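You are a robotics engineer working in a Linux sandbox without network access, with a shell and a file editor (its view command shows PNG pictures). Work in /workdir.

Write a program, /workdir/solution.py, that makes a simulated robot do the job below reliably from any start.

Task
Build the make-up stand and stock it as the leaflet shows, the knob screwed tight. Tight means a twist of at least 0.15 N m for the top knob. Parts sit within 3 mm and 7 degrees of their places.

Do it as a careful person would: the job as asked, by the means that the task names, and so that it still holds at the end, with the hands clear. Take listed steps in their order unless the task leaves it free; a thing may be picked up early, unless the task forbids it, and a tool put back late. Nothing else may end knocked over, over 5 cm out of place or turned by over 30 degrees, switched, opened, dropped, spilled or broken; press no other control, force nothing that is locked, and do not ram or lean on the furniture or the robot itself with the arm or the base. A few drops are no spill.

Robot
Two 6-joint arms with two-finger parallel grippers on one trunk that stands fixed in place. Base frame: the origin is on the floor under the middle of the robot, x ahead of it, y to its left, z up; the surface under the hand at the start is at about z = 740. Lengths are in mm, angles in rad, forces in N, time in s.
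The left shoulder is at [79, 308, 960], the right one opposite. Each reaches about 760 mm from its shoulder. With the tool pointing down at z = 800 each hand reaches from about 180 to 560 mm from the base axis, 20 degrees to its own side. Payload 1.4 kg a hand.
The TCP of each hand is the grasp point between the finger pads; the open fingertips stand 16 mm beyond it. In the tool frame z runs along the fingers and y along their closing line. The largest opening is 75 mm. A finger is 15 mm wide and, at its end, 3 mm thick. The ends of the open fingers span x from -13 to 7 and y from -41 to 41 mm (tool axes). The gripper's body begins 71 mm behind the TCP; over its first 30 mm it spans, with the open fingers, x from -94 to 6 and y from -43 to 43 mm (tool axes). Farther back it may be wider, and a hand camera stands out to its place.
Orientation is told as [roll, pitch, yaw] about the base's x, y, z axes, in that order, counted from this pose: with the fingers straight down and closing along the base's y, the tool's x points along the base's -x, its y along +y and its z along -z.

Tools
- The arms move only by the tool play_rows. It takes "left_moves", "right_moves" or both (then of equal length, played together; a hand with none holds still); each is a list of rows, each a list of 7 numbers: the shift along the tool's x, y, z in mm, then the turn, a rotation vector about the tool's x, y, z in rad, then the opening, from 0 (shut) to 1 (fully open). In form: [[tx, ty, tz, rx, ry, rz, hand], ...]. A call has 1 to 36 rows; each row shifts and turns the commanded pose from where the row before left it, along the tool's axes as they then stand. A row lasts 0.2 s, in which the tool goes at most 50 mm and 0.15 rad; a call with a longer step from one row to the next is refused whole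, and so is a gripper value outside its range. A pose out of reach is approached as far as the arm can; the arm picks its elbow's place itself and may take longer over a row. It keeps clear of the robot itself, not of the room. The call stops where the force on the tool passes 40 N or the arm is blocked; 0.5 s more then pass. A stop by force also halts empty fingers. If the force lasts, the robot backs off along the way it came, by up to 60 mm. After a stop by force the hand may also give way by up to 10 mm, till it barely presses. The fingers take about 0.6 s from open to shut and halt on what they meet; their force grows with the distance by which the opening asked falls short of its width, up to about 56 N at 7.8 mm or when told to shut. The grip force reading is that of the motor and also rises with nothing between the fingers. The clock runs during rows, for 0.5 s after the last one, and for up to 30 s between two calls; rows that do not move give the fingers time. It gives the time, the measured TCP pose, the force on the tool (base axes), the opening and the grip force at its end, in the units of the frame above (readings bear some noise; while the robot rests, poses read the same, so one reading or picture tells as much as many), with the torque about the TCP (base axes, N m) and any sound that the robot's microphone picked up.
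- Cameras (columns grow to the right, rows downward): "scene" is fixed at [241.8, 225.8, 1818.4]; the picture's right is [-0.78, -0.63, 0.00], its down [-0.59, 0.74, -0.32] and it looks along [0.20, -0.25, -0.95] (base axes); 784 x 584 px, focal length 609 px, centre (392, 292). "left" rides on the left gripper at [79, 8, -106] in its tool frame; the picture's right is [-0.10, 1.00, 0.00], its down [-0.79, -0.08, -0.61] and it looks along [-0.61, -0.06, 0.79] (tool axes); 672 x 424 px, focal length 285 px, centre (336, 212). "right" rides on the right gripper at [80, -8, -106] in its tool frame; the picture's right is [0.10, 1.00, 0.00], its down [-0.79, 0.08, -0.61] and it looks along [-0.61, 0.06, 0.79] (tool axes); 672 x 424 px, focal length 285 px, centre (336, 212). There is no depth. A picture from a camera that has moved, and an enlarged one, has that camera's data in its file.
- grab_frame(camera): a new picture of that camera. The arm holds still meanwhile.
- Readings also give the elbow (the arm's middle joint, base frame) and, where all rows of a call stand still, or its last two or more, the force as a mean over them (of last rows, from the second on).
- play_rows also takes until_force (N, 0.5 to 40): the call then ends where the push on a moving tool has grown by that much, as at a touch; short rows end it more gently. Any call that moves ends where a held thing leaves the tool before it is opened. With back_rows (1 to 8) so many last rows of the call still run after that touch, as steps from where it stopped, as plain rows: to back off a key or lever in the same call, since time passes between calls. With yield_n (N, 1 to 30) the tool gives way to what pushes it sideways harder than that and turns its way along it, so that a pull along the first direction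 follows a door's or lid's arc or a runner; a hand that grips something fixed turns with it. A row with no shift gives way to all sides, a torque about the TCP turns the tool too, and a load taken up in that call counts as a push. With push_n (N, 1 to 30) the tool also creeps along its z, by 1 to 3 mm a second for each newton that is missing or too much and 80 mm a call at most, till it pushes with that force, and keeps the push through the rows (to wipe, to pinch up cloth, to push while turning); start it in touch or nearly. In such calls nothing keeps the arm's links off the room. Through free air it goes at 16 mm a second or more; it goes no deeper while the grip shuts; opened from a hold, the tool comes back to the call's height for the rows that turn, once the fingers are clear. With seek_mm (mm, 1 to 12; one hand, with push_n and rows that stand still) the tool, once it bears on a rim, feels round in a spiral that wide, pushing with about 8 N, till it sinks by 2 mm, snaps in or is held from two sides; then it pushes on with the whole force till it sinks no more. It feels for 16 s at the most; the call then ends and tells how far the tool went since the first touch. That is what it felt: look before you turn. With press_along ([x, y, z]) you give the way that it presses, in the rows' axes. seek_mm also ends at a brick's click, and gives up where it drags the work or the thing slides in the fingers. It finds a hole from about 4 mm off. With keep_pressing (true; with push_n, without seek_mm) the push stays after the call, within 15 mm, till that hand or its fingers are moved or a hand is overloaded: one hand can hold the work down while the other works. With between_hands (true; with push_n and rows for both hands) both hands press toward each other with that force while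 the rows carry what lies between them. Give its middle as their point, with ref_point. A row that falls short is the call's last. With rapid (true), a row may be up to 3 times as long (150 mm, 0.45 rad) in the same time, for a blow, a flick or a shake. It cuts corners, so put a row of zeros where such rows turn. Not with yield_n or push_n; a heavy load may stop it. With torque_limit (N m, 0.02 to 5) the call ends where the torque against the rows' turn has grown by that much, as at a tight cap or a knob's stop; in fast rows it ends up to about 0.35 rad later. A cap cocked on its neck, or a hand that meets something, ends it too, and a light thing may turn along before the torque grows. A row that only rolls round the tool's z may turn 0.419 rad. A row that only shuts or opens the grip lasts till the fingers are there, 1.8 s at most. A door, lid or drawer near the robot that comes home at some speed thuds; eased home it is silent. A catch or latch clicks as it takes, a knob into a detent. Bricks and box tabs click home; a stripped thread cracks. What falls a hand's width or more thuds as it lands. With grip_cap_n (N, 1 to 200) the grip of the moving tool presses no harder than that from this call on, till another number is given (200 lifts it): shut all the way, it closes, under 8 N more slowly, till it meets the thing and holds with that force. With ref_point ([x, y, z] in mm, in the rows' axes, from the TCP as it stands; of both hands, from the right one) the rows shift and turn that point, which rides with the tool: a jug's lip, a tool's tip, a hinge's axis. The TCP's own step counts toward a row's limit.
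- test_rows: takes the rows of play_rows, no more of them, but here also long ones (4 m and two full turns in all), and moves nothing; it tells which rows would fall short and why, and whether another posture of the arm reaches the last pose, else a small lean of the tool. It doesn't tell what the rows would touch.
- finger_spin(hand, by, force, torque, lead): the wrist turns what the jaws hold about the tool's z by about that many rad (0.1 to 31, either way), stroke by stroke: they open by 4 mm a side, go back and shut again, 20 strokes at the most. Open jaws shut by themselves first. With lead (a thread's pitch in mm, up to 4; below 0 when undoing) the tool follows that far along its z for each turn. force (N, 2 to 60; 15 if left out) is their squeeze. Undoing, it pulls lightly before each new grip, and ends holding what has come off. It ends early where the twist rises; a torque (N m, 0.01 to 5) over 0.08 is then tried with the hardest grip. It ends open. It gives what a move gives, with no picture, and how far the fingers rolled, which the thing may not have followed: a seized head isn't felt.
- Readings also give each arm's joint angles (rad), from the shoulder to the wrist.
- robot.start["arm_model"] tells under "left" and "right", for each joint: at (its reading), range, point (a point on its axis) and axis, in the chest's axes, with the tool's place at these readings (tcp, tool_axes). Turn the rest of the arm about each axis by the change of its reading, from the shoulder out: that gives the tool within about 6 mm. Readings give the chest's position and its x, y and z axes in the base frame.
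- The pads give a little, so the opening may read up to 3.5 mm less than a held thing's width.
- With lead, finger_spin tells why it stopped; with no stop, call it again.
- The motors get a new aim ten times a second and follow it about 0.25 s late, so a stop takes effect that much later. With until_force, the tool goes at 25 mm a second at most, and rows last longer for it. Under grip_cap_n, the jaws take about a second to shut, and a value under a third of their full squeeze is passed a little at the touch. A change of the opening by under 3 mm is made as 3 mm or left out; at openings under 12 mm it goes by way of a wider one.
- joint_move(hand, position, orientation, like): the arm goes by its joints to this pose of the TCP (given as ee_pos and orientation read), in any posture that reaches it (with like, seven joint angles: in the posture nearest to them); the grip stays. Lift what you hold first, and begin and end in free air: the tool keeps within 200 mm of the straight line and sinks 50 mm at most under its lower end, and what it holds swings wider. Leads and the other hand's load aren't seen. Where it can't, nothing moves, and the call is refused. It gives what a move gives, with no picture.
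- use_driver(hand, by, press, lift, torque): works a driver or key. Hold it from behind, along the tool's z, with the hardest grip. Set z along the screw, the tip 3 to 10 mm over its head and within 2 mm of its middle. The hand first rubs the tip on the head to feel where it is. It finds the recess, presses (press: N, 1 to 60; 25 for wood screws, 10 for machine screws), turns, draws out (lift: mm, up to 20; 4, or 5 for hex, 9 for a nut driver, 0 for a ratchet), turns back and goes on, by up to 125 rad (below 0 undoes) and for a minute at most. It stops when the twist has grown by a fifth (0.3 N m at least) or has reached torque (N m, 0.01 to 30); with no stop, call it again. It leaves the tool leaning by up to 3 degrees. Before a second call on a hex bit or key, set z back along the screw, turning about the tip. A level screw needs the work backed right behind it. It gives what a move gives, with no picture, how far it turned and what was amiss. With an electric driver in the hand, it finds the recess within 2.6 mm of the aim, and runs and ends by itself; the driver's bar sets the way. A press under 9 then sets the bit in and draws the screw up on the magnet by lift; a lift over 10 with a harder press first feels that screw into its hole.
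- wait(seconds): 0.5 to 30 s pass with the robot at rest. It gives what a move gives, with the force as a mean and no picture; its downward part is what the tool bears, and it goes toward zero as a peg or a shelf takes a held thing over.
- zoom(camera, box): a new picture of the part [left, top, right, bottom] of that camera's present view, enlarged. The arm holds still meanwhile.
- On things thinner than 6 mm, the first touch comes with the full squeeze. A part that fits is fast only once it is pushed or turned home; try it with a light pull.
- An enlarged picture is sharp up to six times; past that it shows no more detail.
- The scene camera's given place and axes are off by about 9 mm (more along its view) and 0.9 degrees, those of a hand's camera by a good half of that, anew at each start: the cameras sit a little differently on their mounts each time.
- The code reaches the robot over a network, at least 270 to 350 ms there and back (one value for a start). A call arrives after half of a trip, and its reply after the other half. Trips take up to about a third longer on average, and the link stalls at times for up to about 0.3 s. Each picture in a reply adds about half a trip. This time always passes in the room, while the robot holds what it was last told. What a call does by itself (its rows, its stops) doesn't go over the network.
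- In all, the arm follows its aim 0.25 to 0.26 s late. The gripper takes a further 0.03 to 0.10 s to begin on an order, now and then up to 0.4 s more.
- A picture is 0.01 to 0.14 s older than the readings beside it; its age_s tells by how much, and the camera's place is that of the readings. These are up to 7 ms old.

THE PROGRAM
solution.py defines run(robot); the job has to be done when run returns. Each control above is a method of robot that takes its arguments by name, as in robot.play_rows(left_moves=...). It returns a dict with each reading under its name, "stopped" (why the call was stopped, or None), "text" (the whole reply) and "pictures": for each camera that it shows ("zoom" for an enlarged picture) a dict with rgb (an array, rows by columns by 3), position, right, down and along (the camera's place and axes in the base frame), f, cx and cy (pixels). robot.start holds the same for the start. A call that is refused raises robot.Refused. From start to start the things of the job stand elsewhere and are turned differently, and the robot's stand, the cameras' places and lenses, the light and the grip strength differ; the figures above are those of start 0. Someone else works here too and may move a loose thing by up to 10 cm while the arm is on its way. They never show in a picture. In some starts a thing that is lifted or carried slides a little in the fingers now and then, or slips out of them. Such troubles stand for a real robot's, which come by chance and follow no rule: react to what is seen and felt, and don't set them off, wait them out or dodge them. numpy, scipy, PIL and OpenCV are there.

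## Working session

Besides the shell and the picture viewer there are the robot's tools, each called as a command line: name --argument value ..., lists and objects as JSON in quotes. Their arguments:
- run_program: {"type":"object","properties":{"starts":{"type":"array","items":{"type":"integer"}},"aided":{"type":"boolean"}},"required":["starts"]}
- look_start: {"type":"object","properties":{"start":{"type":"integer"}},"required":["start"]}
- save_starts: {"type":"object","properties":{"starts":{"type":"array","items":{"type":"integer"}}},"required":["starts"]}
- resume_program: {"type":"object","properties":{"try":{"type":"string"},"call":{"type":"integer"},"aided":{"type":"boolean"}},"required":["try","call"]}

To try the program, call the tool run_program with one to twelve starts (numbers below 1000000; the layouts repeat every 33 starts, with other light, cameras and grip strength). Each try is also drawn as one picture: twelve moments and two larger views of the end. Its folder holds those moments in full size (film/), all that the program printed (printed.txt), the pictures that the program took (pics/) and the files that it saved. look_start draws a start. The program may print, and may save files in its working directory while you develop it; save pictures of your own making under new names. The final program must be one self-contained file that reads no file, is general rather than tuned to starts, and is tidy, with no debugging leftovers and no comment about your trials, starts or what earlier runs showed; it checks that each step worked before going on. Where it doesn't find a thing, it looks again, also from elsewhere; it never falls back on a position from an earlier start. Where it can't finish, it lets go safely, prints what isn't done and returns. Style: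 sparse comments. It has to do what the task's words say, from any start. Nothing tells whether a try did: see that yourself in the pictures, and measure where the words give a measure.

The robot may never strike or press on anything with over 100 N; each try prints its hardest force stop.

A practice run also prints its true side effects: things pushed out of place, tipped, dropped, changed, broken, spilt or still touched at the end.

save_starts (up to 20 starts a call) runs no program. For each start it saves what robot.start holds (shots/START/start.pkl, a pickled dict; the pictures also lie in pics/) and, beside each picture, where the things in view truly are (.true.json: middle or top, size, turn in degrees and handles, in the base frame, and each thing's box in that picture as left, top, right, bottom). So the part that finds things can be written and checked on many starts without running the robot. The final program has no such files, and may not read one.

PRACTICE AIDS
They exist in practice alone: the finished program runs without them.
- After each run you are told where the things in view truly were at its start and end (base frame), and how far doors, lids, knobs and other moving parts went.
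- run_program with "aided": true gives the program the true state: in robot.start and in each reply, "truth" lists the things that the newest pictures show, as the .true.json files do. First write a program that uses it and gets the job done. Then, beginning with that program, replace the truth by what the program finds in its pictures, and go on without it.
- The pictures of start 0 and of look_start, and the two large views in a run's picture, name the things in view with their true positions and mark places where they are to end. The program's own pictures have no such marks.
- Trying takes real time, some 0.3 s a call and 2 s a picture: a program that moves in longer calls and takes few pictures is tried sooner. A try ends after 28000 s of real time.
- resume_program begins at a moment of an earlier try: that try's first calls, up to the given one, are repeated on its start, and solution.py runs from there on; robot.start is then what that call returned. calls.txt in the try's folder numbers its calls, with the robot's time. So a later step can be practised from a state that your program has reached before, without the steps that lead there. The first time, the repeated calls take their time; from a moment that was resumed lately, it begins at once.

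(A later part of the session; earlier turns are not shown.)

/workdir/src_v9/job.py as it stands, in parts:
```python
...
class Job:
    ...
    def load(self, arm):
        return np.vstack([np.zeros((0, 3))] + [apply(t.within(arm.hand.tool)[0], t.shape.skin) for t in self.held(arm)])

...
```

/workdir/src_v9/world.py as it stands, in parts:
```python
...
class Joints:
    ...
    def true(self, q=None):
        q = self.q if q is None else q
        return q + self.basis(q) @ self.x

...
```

run_program --starts '[78,80,84,70,71,76,85,67]'

```text
start 78: the program ran to its end; ended at 1510 s after 752 calls; force stops 0; side effects: none; picture: runs/038_start78/film.png
truly, at the start (base frame, mm): large tier middle [591.0, 247.0, 750.0], turned 4.0 degrees; small tier middle [519.0, -166.0, 753.0], turned -112.0 degrees; divider panel middle [460.0, 396.0, 786.0], turned -77.0 degrees; night cream jar middle [380.0, 342.0, 759.0], turned -165.0 degrees; nail varnish bottle middle [438.0, -32.0, 774.0], turned 107.0 degrees; navy lipstick middle [602.0, -389.0, 776.0], turned -6.0 degrees; divider panel middle [497.0, 404.0, 786.0], turned -77.0 degrees; night cream jar middle [720.0, 414.0, 759.0], turned 109.0 degrees; nail varnish bottle middle [412.0, 180.0, 774.0], turned -147.0 degrees; navy lipstick middle [673.0, -35.0, 776.0], turned -166.0 degrees; divider panel middle [534.0, 413.0, 786.0], turned -77.0 degrees; night cream jar middle [379.0, 3.0, 759.0], turned 76.0 degrees; nail varnish bottle middle [718.0, -160.0, 774.0], turned -89.0 degrees; navy lipstick middle [374.0, -386.0, 776.0], turned -142.0 degrees; divider panel middle [571.0, 421.0, 786.0], turned -77.0 degrees; night cream jar middle [343.0, 250.0, 759.0], turned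 132.0 degrees
truly, at the end (base frame, mm): large tier middle [485.0, 78.0, 764.0], turned 119.0 degrees; small tier middle [486.0, 78.0, 847.0], turned -60.0 degrees; divider panel middle [443.0, 55.0, 796.0], turned -151.0 degrees; nail varnish bottle middle [439.0, 51.0, 872.0], turned 88.0 degrees; navy lipstick middle [536.0, 64.0, 874.0], turned 14.0 degrees; divider panel middle [528.0, 100.0, 796.0], turned 29.0 degrees; night cream jar middle [432.0, 93.0, 777.0], turned 68.0 degrees; nail varnish bottle middle [531.0, 105.0, 872.0], turned -128.0 degrees; navy lipstick middle [499.0, 129.0, 874.0], turned -163.0 degrees; divider panel middle [508.0, 36.0, 796.0], turned -61.0 degrees; night cream jar middle [500.0, 131.0, 777.0], turned -79.0 degrees; nail varnish bottle middle [512.0, 33.0, 872.0], turned -66.0 degrees; navy lipstick middle [471.0, 26.0, 874.0], turned -92.0 degrees; divider panel middle [461.0, 121.0, 796.0], turned -61.0 degrees; night cream jar middle [469.0, 25.0, 777.0], turned 147.0 degrees; nail varnish bottle middle [458.0, 124.0, 872.0], turned -9.0 degrees
The stand is built and stocked, and its knob is tight.

start 80: the program ran to its end; ended at 1221 s after 654 calls; force stops 0; side effects: none; picture: runs/038_start80/film.png
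truly, at the start (base frame, mm): large tier middle [564.0, 234.0, 750.0], turned 170.0 degrees; small tier middle [523.0, -115.0, 753.0], turned 179.0 degrees; divider panel middle [375.0, 411.0, 786.0], turned -99.0 degrees; night cream jar middle [628.0, 386.0, 759.0], turned -177.0 degrees; nail varnish bottle middle [660.0, 36.0, 774.0], turned 90.0 degrees; navy lipstick middle [437.0, -312.0, 776.0], turned 9.0 degrees; divider panel middle [412.0, 405.0, 786.0], turned -99.0 degrees; night cream jar middle [376.0, 305.0, 759.0], turned 17.0 degrees; nail varnish bottle middle [387.0, -202.0, 774.0], turned -58.0 degrees; navy lipstick middle [332.0, -222.0, 776.0], turned 14.0 degrees; divider panel middle [450.0, 399.0, 786.0], turned -99.0 degrees; night cream jar middle [387.0, 80.0, 759.0], turned 97.0 degrees; nail varnish bottle middle [483.0, -289.0, 774.0], turned -32.0 degrees; navy lipstick middle [411.0, -153.0, 776.0], turned -46.0 degrees; divider panel middle [487.0, 393.0, 786.0], turned -99.0 degrees; night cream jar middle [384.0, -59.0, 759.0], turned 157.0 degrees
truly, at the end (base frame, mm): large tier middle [452.0, 64.0, 764.0], turned -122.0 degrees; small tier middle [452.0, 64.0, 847.0], turned -122.0 degrees; divider panel middle [427.0, 23.0, 796.0], turned -122.0 degrees; night cream jar middle [397.0, 50.0, 777.0], turned -169.0 degrees; nail varnish bottle middle [497.0, 37.0, 872.0], turned 106.0 degrees; navy lipstick middle [465.0, 13.0, 874.0], turned 41.0 degrees; divider panel middle [410.0, 90.0, 796.0], turned 148.0 degrees; nail varnish bottle middle [423.0, 19.0, 872.0], turned -10.0 degrees; navy lipstick middle [439.0, 115.0, 874.0], turned 34.0 degrees; divider panel middle [492.0, 39.0, 796.0], turned 148.0 degrees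; night cream jar middle [438.0, 118.0, 777.0], turned 33.0 degrees; nail varnish bottle middle [407.0, 92.0, 872.0], turned -5.0 degrees; navy lipstick middle [504.0, 76.0, 874.0], turned -21.0 degrees; divider panel middle [477.0, 104.0, 796.0], turned -122.0 degrees; night cream jar middle [465.0, 10.0, 777.0], turned -132.0 degrees; nail varnish bottle middle [480.0, 110.0, 872.0], turned -2.0 degrees
The stand is built and stocked, and its knob is tight.

start 84: the program ran to its end; ended at 1407 s after 759 calls; force stops 0; side effects: none; picture: runs/038_start84/film.png
truly, at the start (base frame, mm): large tier middle [615.0, 321.0, 750.0], turned -90.0 degrees; small tier middle [621.0, -65.0, 753.0], turned -100.0 degrees; divider panel middle [472.0, 499.0, 786.0], turned -81.0 degrees; night cream jar middle [481.0, 359.0, 759.0], turned -126.0 degrees; nail varnish bottle middle [430.0, -21.0, 774.0], turned -49.0 degrees; navy lipstick middle [418.0, -153.0, 776.0], turned -155.0 degrees; divider panel middle [509.0, 505.0, 786.0], turned -81.0 degrees; night cream jar middle [443.0, 263.0, 759.0], turned -119.0 degrees; nail varnish bottle middle [680.0, 62.0, 774.0], turned -2.0 degrees; navy lipstick middle [475.0, -132.0, 776.0], turned 71.0 degrees; divider panel middle [547.0, 511.0, 786.0], turned -81.0 degrees; night cream jar middle [382.0, 338.0, 759.0], turned 54.0 degrees; nail varnish bottle middle [382.0, 107.0, 774.0], turned 33.0 degrees; navy lipstick middle [494.0, -258.0, 776.0], turned 77.0 degrees; divider panel middle [584.0, 517.0, 786.0], turned -81.0 degrees; night cream jar middle [406.0, 188.0, 759.0], turned 120.0 degrees
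truly, at the end (base frame, mm): large tier middle [478.0, 75.0, 764.0], turned 31.0 degrees; small tier middle [478.0, 75.0, 847.0], turned -60.0 degrees; divider panel middle [503.0, 35.0, 796.0], turned -59.0 degrees; night cream jar middle [465.0, 21.0, 777.0], turned -37.0 degrees; nail varnish bottle middle [433.0, 49.0, 872.0], turned -69.0 degrees; navy lipstick middle [529.0, 62.0, 874.0], turned -159.0 degrees; divider panel middle [436.0, 50.0, 796.0], turned -149.0 degrees; night cream jar middle [424.0, 88.0, 777.0], turned -142.0 degrees; nail varnish bottle middle [504.0, 28.0, 872.0], turned 10.0 degrees; navy lipstick middle [492.0, 127.0, 874.0], turned 98.0 degrees; divider panel middle [454.0, 116.0, 796.0], turned -59.0 degrees; nail varnish bottle middle [525.0, 101.0, 872.0], turned 21.0 degrees; navy lipstick middle [463.0, 24.0, 874.0], turned 103.0 degrees; divider panel middle [520.0, 100.0, 796.0], turned -149.0 degrees; night cream jar middle [532.0, 63.0, 777.0], turned -144.0 degrees; nail varnish bottle middle [451.0, 121.0, 872.0], turned -62.0 degrees
The stand is built and stocked, and its knob is tight.

start 70: the program ran to its end; ended at 1354 s after 689 calls; force stops 0; side effects: none; picture: runs/038_start70/film.png
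truly, at the start (base frame, mm): large tier middle [527.0, 138.0, 750.0], turned -82.0 degrees; small tier middle [591.0, -253.0, 753.0], turned -168.0 degrees; divider panel middle [490.0, 338.0, 786.0], turned -89.0 degrees; night cream jar middle [674.0, 213.0, 759.0], turned -87.0 degrees; nail varnish bottle middle [373.0, -35.0, 774.0], turned -27.0 degrees; navy lipstick middle [749.0, -256.0, 776.0], turned -153.0 degrees; divider panel middle [528.0, 339.0, 786.0], turned -89.0 degrees; night cream jar middle [406.0, 327.0, 759.0], turned -140.0 degrees; nail varnish bottle middle [410.0, -125.0, 774.0], turned -81.0 degrees; navy lipstick middle [455.0, -481.0, 776.0], turned 143.0 degrees; divider panel middle [566.0, 340.0, 786.0], turned -89.0 degrees; night cream jar middle [672.0, 278.0, 759.0], turned -21.0 degrees; nail varnish bottle middle [477.0, -425.0, 774.0], turned -33.0 degrees; navy lipstick middle [593.0, -369.0, 776.0], turned -139.0 degrees; divider panel middle [604.0, 341.0, 786.0], turned -89.0 degrees; night cream jar middle [376.0, 83.0, 759.0], turned -23.0 degrees
truly, at the end (base frame, mm): large tier middle [464.0, 15.0, 764.0], turned 104.0 degrees; small tier middle [465.0, 15.0, 847.0], turned -167.0 degrees; nail varnish bottle middle [517.0, 26.0, 872.0], turned 5.0 degrees; navy lipstick middle [493.0, 60.0, 874.0], turned -95.0 degrees; night cream jar middle [416.0, 43.0, 777.0], turned 6.0 degrees; nail varnish bottle middle [453.0, 67.0, 872.0], turned -62.0 degrees; navy lipstick middle [420.0, 44.0, 874.0], turned -141.0 degrees; divider panel middle [452.0, 62.0, 796.0], turned 104.0 degrees; night cream jar middle [492.0, 63.0, 777.0], turned -156.0 degrees; nail varnish bottle middle [476.0, -37.0, 872.0],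 turned 23.0 degrees; navy lipstick middle [509.0, -13.0, 874.0], turned -75.0 degrees; divider panel middle [416.0, 3.0, 796.0], turned 14.0 degrees; nail varnish bottle middle [414.0, 4.0, 872.0], turned -42.0 degrees; navy lipstick middle [436.0, -30.0, 874.0], turned -100.0 degrees; top knob middle [464.0, 15.0, 875.0], turned 87.0 degrees; divider rack middle [548.0, 340.0, 751.0], turned -89.0 degrees
The stand is built and stocked, and its knob is tight.

start 71: the program ran to its end; ended at 828 s after 448 calls; force stops 0; side effects: none; picture: runs/038_start71/film.png
truly, at the start (base frame, mm): large tier middle [565.0, 327.0, 750.0], turned -88.0 degrees; small tier middle [646.0, -74.0, 753.0], turned -79.0 degrees; divider panel middle [485.0, 477.0, 786.0], turned -92.0 degrees; night cream jar middle [660.0, 507.0, 759.0], turned 32.0 degrees; nail varnish bottle middle [452.0, -169.0, 774.0], turned 47.0 degrees; navy lipstick middle [420.0, -270.0, 776.0], turned 101.0 degrees; divider panel middle [523.0, 476.0, 786.0], turned -92.0 degrees; night cream jar middle [405.0, 306.0, 759.0], turned -26.0 degrees; nail varnish bottle middle [393.0, 178.0, 774.0], turned -153.0 degrees; navy lipstick middle [509.0, -361.0, 776.0], turned -99.0 degrees; divider panel middle [561.0, 474.0, 786.0], turned -92.0 degrees; night cream jar middle [709.0, 241.0, 759.0], turned -100.0 degrees; nail varnish bottle middle [441.0, 29.0, 774.0], turned 159.0 degrees; navy lipstick middle [610.0, -338.0, 776.0], turned 54.0 degrees; divider panel middle [599.0, 473.0, 786.0], turned -92.0 degrees; night cream jar middle [408.0, 404.0, 759.0], turned -158.0 degrees
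truly, at the end (base frame, mm): large tier middle [528.0, 82.0, 764.0], turned -139.0 degrees; small tier middle [528.0, 82.0, 847.0], turned -48.0 degrees; divider panel middle [497.0, 119.0, 796.0], turned 131.0 degrees; night cream jar middle [533.0, 138.0, 777.0], turned -107.0 degrees; nail varnish bottle middle [452.0, -169.0, 774.0], turned 47.0 degrees; navy lipstick middle [420.0, -270.0, 776.0], turned 101.0 degrees; divider panel middle [565.0, 114.0, 796.0], turned 41.0 degrees; night cream jar middle [583.0, 79.0, 777.0], turned 148.0 degrees; nail varnish bottle middle [393.0, 178.0, 774.0], turned -153.0 degrees; navy lipstick middle [509.0, -361.0, 776.0], turned -99.0 degrees; divider panel middle [491.0, 50.0, 796.0], turned -139.0 degrees; night cream jar middle [472.0, 87.0, 777.0], turned -105.0 degrees; nail varnish bottle middle [432.0, 24.0, 774.0], turned 167.0 degrees; navy lipstick middle [610.0, -338.0, 776.0], turned 54.0 degrees; nail varnish bottle middle [392.0, 97.0, 774.0], turned 79.0 degrees; navy lipstick middle [436.0, -88.0, 776.0], turned 151.0 degrees
Gave up: knob: it is out of reach
Not done: knob, varnish, lipstick

start 76: the program ran to its end; ended at 1463 s after 771 calls; force stops 0; side effects: none; picture: runs/038_start76/film.png
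truly, at the start (base frame, mm): large tier middle [544.0, 306.0, 750.0], turned -84.0 degrees; small tier middle [533.0, -121.0, 753.0], turned -90.0 degrees; divider panel middle [515.0, 453.0, 786.0], turned -87.0 degrees; night cream jar middle [479.0, 542.0, 759.0], turned 127.0 degrees; nail varnish bottle middle [383.0, 274.0, 774.0], turned -123.0 degrees; navy lipstick middle [329.0, 78.0, 776.0], turned 167.0 degrees; divider panel middle [553.0, 455.0, 786.0], turned -87.0 degrees; night cream jar middle [404.0, 476.0, 759.0], turned 147.0 degrees; nail varnish bottle middle [635.0, 111.0, 774.0], turned 134.0 degrees; navy lipstick middle [553.0, -229.0, 776.0], turned -158.0 degrees; divider panel middle [591.0, 458.0, 786.0], turned -87.0 degrees; night cream jar middle [350.0, 341.0, 759.0], turned -73.0 degrees; nail varnish bottle middle [324.0, 196.0, 774.0], turned -8.0 degrees; navy lipstick middle [365.0, -195.0, 776.0], turned -57.0 degrees; divider panel middle [629.0, 460.0, 786.0], turned -87.0 degrees; night cream jar middle [357.0, -15.0, 759.0], turned 73.0 degrees
truly, at the end (base frame, mm): large tier middle [447.0, 58.0, 764.0], turned -150.0 degrees; small tier middle [447.0, 58.0, 847.0], turned -60.0 degrees; divider panel middle [423.0, 99.0, 796.0], turned 120.0 degrees; night cream jar middle [462.0, 111.0, 777.0], turned -15.0 degrees; nail varnish bottle middle [420.0, 104.0, 872.0], turned -170.0 degrees; navy lipstick middle [460.0, 110.0, 874.0], turned -178.0 degrees; nail varnish bottle middle [473.0, 12.0, 872.0], turned 110.0 degrees; navy lipstick middle [396.0, 72.0, 874.0], turned -101.0 degrees; nail varnish bottle middle [493.0, 86.0, 872.0], turned 12.0 degrees; navy lipstick middle [434.0, 7.0, 874.0], turned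 -54.0 degrees; divider panel middle [405.0, 34.0, 796.0], turned 30.0 degrees; night cream jar middle [394.0, 72.0, 777.0], turned 10.0 degrees; nail varnish bottle middle [402.0, 32.0, 872.0], turned 87.0 degrees; navy lipstick middle [499.0, 45.0, 874.0], turned -157.0 degrees; top knob middle [447.0, 58.0, 875.0], turned 8.0 degrees; divider rack middle [582.0, 458.0, 751.0], turned -87.0 degrees
The stand is built and stocked, and its knob is tight.

start 85: the program ran to its end; ended at 1398 s after 724 calls; force stops 0; side effects: none; picture: runs/038_start85/film.png
truly, at the start (base frame, mm): large tier middle [574.0, 247.0, 750.0], turned -96.0 degrees; small tier middle [573.0, -156.0, 753.0], turned -63.0 degrees; divider panel middle [443.0, 399.0, 786.0], turned -92.0 degrees; night cream jar middle [421.0, 274.0, 759.0], turned -21.0 degrees; nail varnish bottle middle [591.0, 26.0, 774.0], turned 170.0 degrees; navy lipstick middle [525.0, -312.0, 776.0], turned -154.0 degrees; divider panel middle [480.0, 397.0, 786.0], turned -92.0 degrees; night cream jar middle [692.0, 414.0, 759.0], turned 162.0 degrees; nail varnish bottle middle [342.0, 5.0, 774.0], turned 15.0 degrees; navy lipstick middle [398.0, -315.0, 776.0], turned 76.0 degrees; divider panel middle [518.0, 396.0, 786.0], turned -92.0 degrees; night cream jar middle [355.0, 202.0, 759.0], turned -142.0 degrees; nail varnish bottle middle [587.0, -320.0, 774.0], turned -84.0 degrees; navy lipstick middle [481.0, -335.0, 776.0], turned -17.0 degrees; divider panel middle [556.0, 394.0, 786.0], turned -92.0 degrees; night cream jar middle [348.0, 114.0, 759.0], turned 68.0 degrees
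truly, at the end (base frame, mm): large tier middle [458.0, 53.0, 764.0], turned -33.0 degrees; small tier middle [458.0, 53.0, 847.0], turned -33.0 degrees; divider panel middle [432.0, 13.0, 796.0], turned -123.0 degrees; night cream jar middle [403.0, 41.0, 777.0], turned -17.0 degrees; nail varnish bottle middle [503.0, 24.0, 872.0], turned -152.0 degrees; navy lipstick middle [405.0, 42.0, 874.0], turned -108.0 degrees; divider panel middle [417.0, 80.0, 796.0], turned 147.0 degrees; night cream jar middle [446.0, 108.0, 777.0], turned 48.0 degrees; nail varnish bottle middle [487.0, 97.0, 872.0], turned 34.0 degrees; navy lipstick middle [468.0, 2.0, 874.0], turned 91.0 degrees; divider panel middle [498.0, 27.0, 796.0], turned 147.0 degrees; night cream jar middle [469.0, 0.0, 777.0], turned -97.0 degrees; nail varnish bottle middle [413.0, 83.0, 872.0], turned -23.0 degrees; navy lipstick middle [447.0, 105.0, 874.0], turned 22.0 degrees; divider panel middle [485.0, 93.0, 796.0], turned -123.0 degrees; nail varnish bottle middle [428.0, 9.0, 872.0], turned -71.0 degrees
The stand is built and stocked, and its knob is tight.

start 67: the program ran to its end; ended at 1296 s after 654 calls; force stops 0; side effects: none; picture: runs/038_start67/film.png
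truly, at the start (base frame, mm): large tier middle [553.0, 284.0, 750.0], turned 2.0 degrees; small tier middle [589.0, -160.0, 753.0], turned 177.0 degrees; divider panel middle [452.0, 461.0, 786.0], turned -98.0 degrees; night cream jar middle [666.0, 449.0, 759.0], turned 64.0 degrees; nail varnish bottle middle [594.0, 29.0, 774.0], turned -178.0 degrees; navy lipstick middle [347.0, -249.0, 776.0], turned -141.0 degrees; divider panel middle [490.0, 455.0, 786.0], turned -98.0 degrees; night cream jar middle [420.0, 364.0, 759.0], turned -118.0 degrees; nail varnish bottle middle [715.0, -188.0, 774.0], turned 85.0 degrees; navy lipstick middle [406.0, -210.0, 776.0], turned -142.0 degrees; divider panel middle [528.0, 450.0, 786.0], turned -98.0 degrees; night cream jar middle [349.0, 356.0, 759.0], turned -121.0 degrees; nail varnish bottle middle [383.0, -396.0, 774.0], turned 66.0 degrees; navy lipstick middle [479.0, -356.0, 776.0], turned 98.0 degrees; divider panel middle [565.0, 445.0, 786.0], turned -98.0 degrees; night cream jar middle [361.0, -80.0, 759.0], turned 85.0 degrees
truly, at the end (base frame, mm): large tier middle [408.0, 8.0, 764.0], turned 42.0 degrees; small tier middle [408.0, 8.0, 847.0], turned -138.0 degrees; divider panel middle [373.0, -25.0, 796.0], turned -138.0 degrees; night cream jar middle [352.0, 9.0, 777.0], turned 27.0 degrees; nail varnish bottle middle [374.0, 48.0, 872.0], turned 171.0 degrees; navy lipstick middle [356.0, 11.0, 874.0], turned -108.0 degrees; divider panel middle [376.0, 44.0, 796.0], turned 133.0 degrees; nail varnish bottle middle [449.0, 43.0, 872.0], turned 128.0 degrees; navy lipstick middle [405.0, -44.0, 874.0], turned -138.0 degrees; divider panel middle [440.0, -27.0, 796.0], turned 133.0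 degrees; night cream jar middle [410.0, 63.0, 777.0], turned -44.0 degrees; nail varnish bottle middle [369.0, -27.0, 872.0], turned 120.0 degrees; navy lipstick middle [411.0, 62.0, 874.0], turned 162.0 degrees; divider panel middle [443.0, 40.0, 796.0], turned -138.0 degrees; night cream jar middle [407.0, -48.0, 777.0], turned 137.0 degrees; nail varnish bottle middle [443.0, -32.0, 872.0], turned 80.0 degrees
The stand is built and stocked, and its knob is tight.
```

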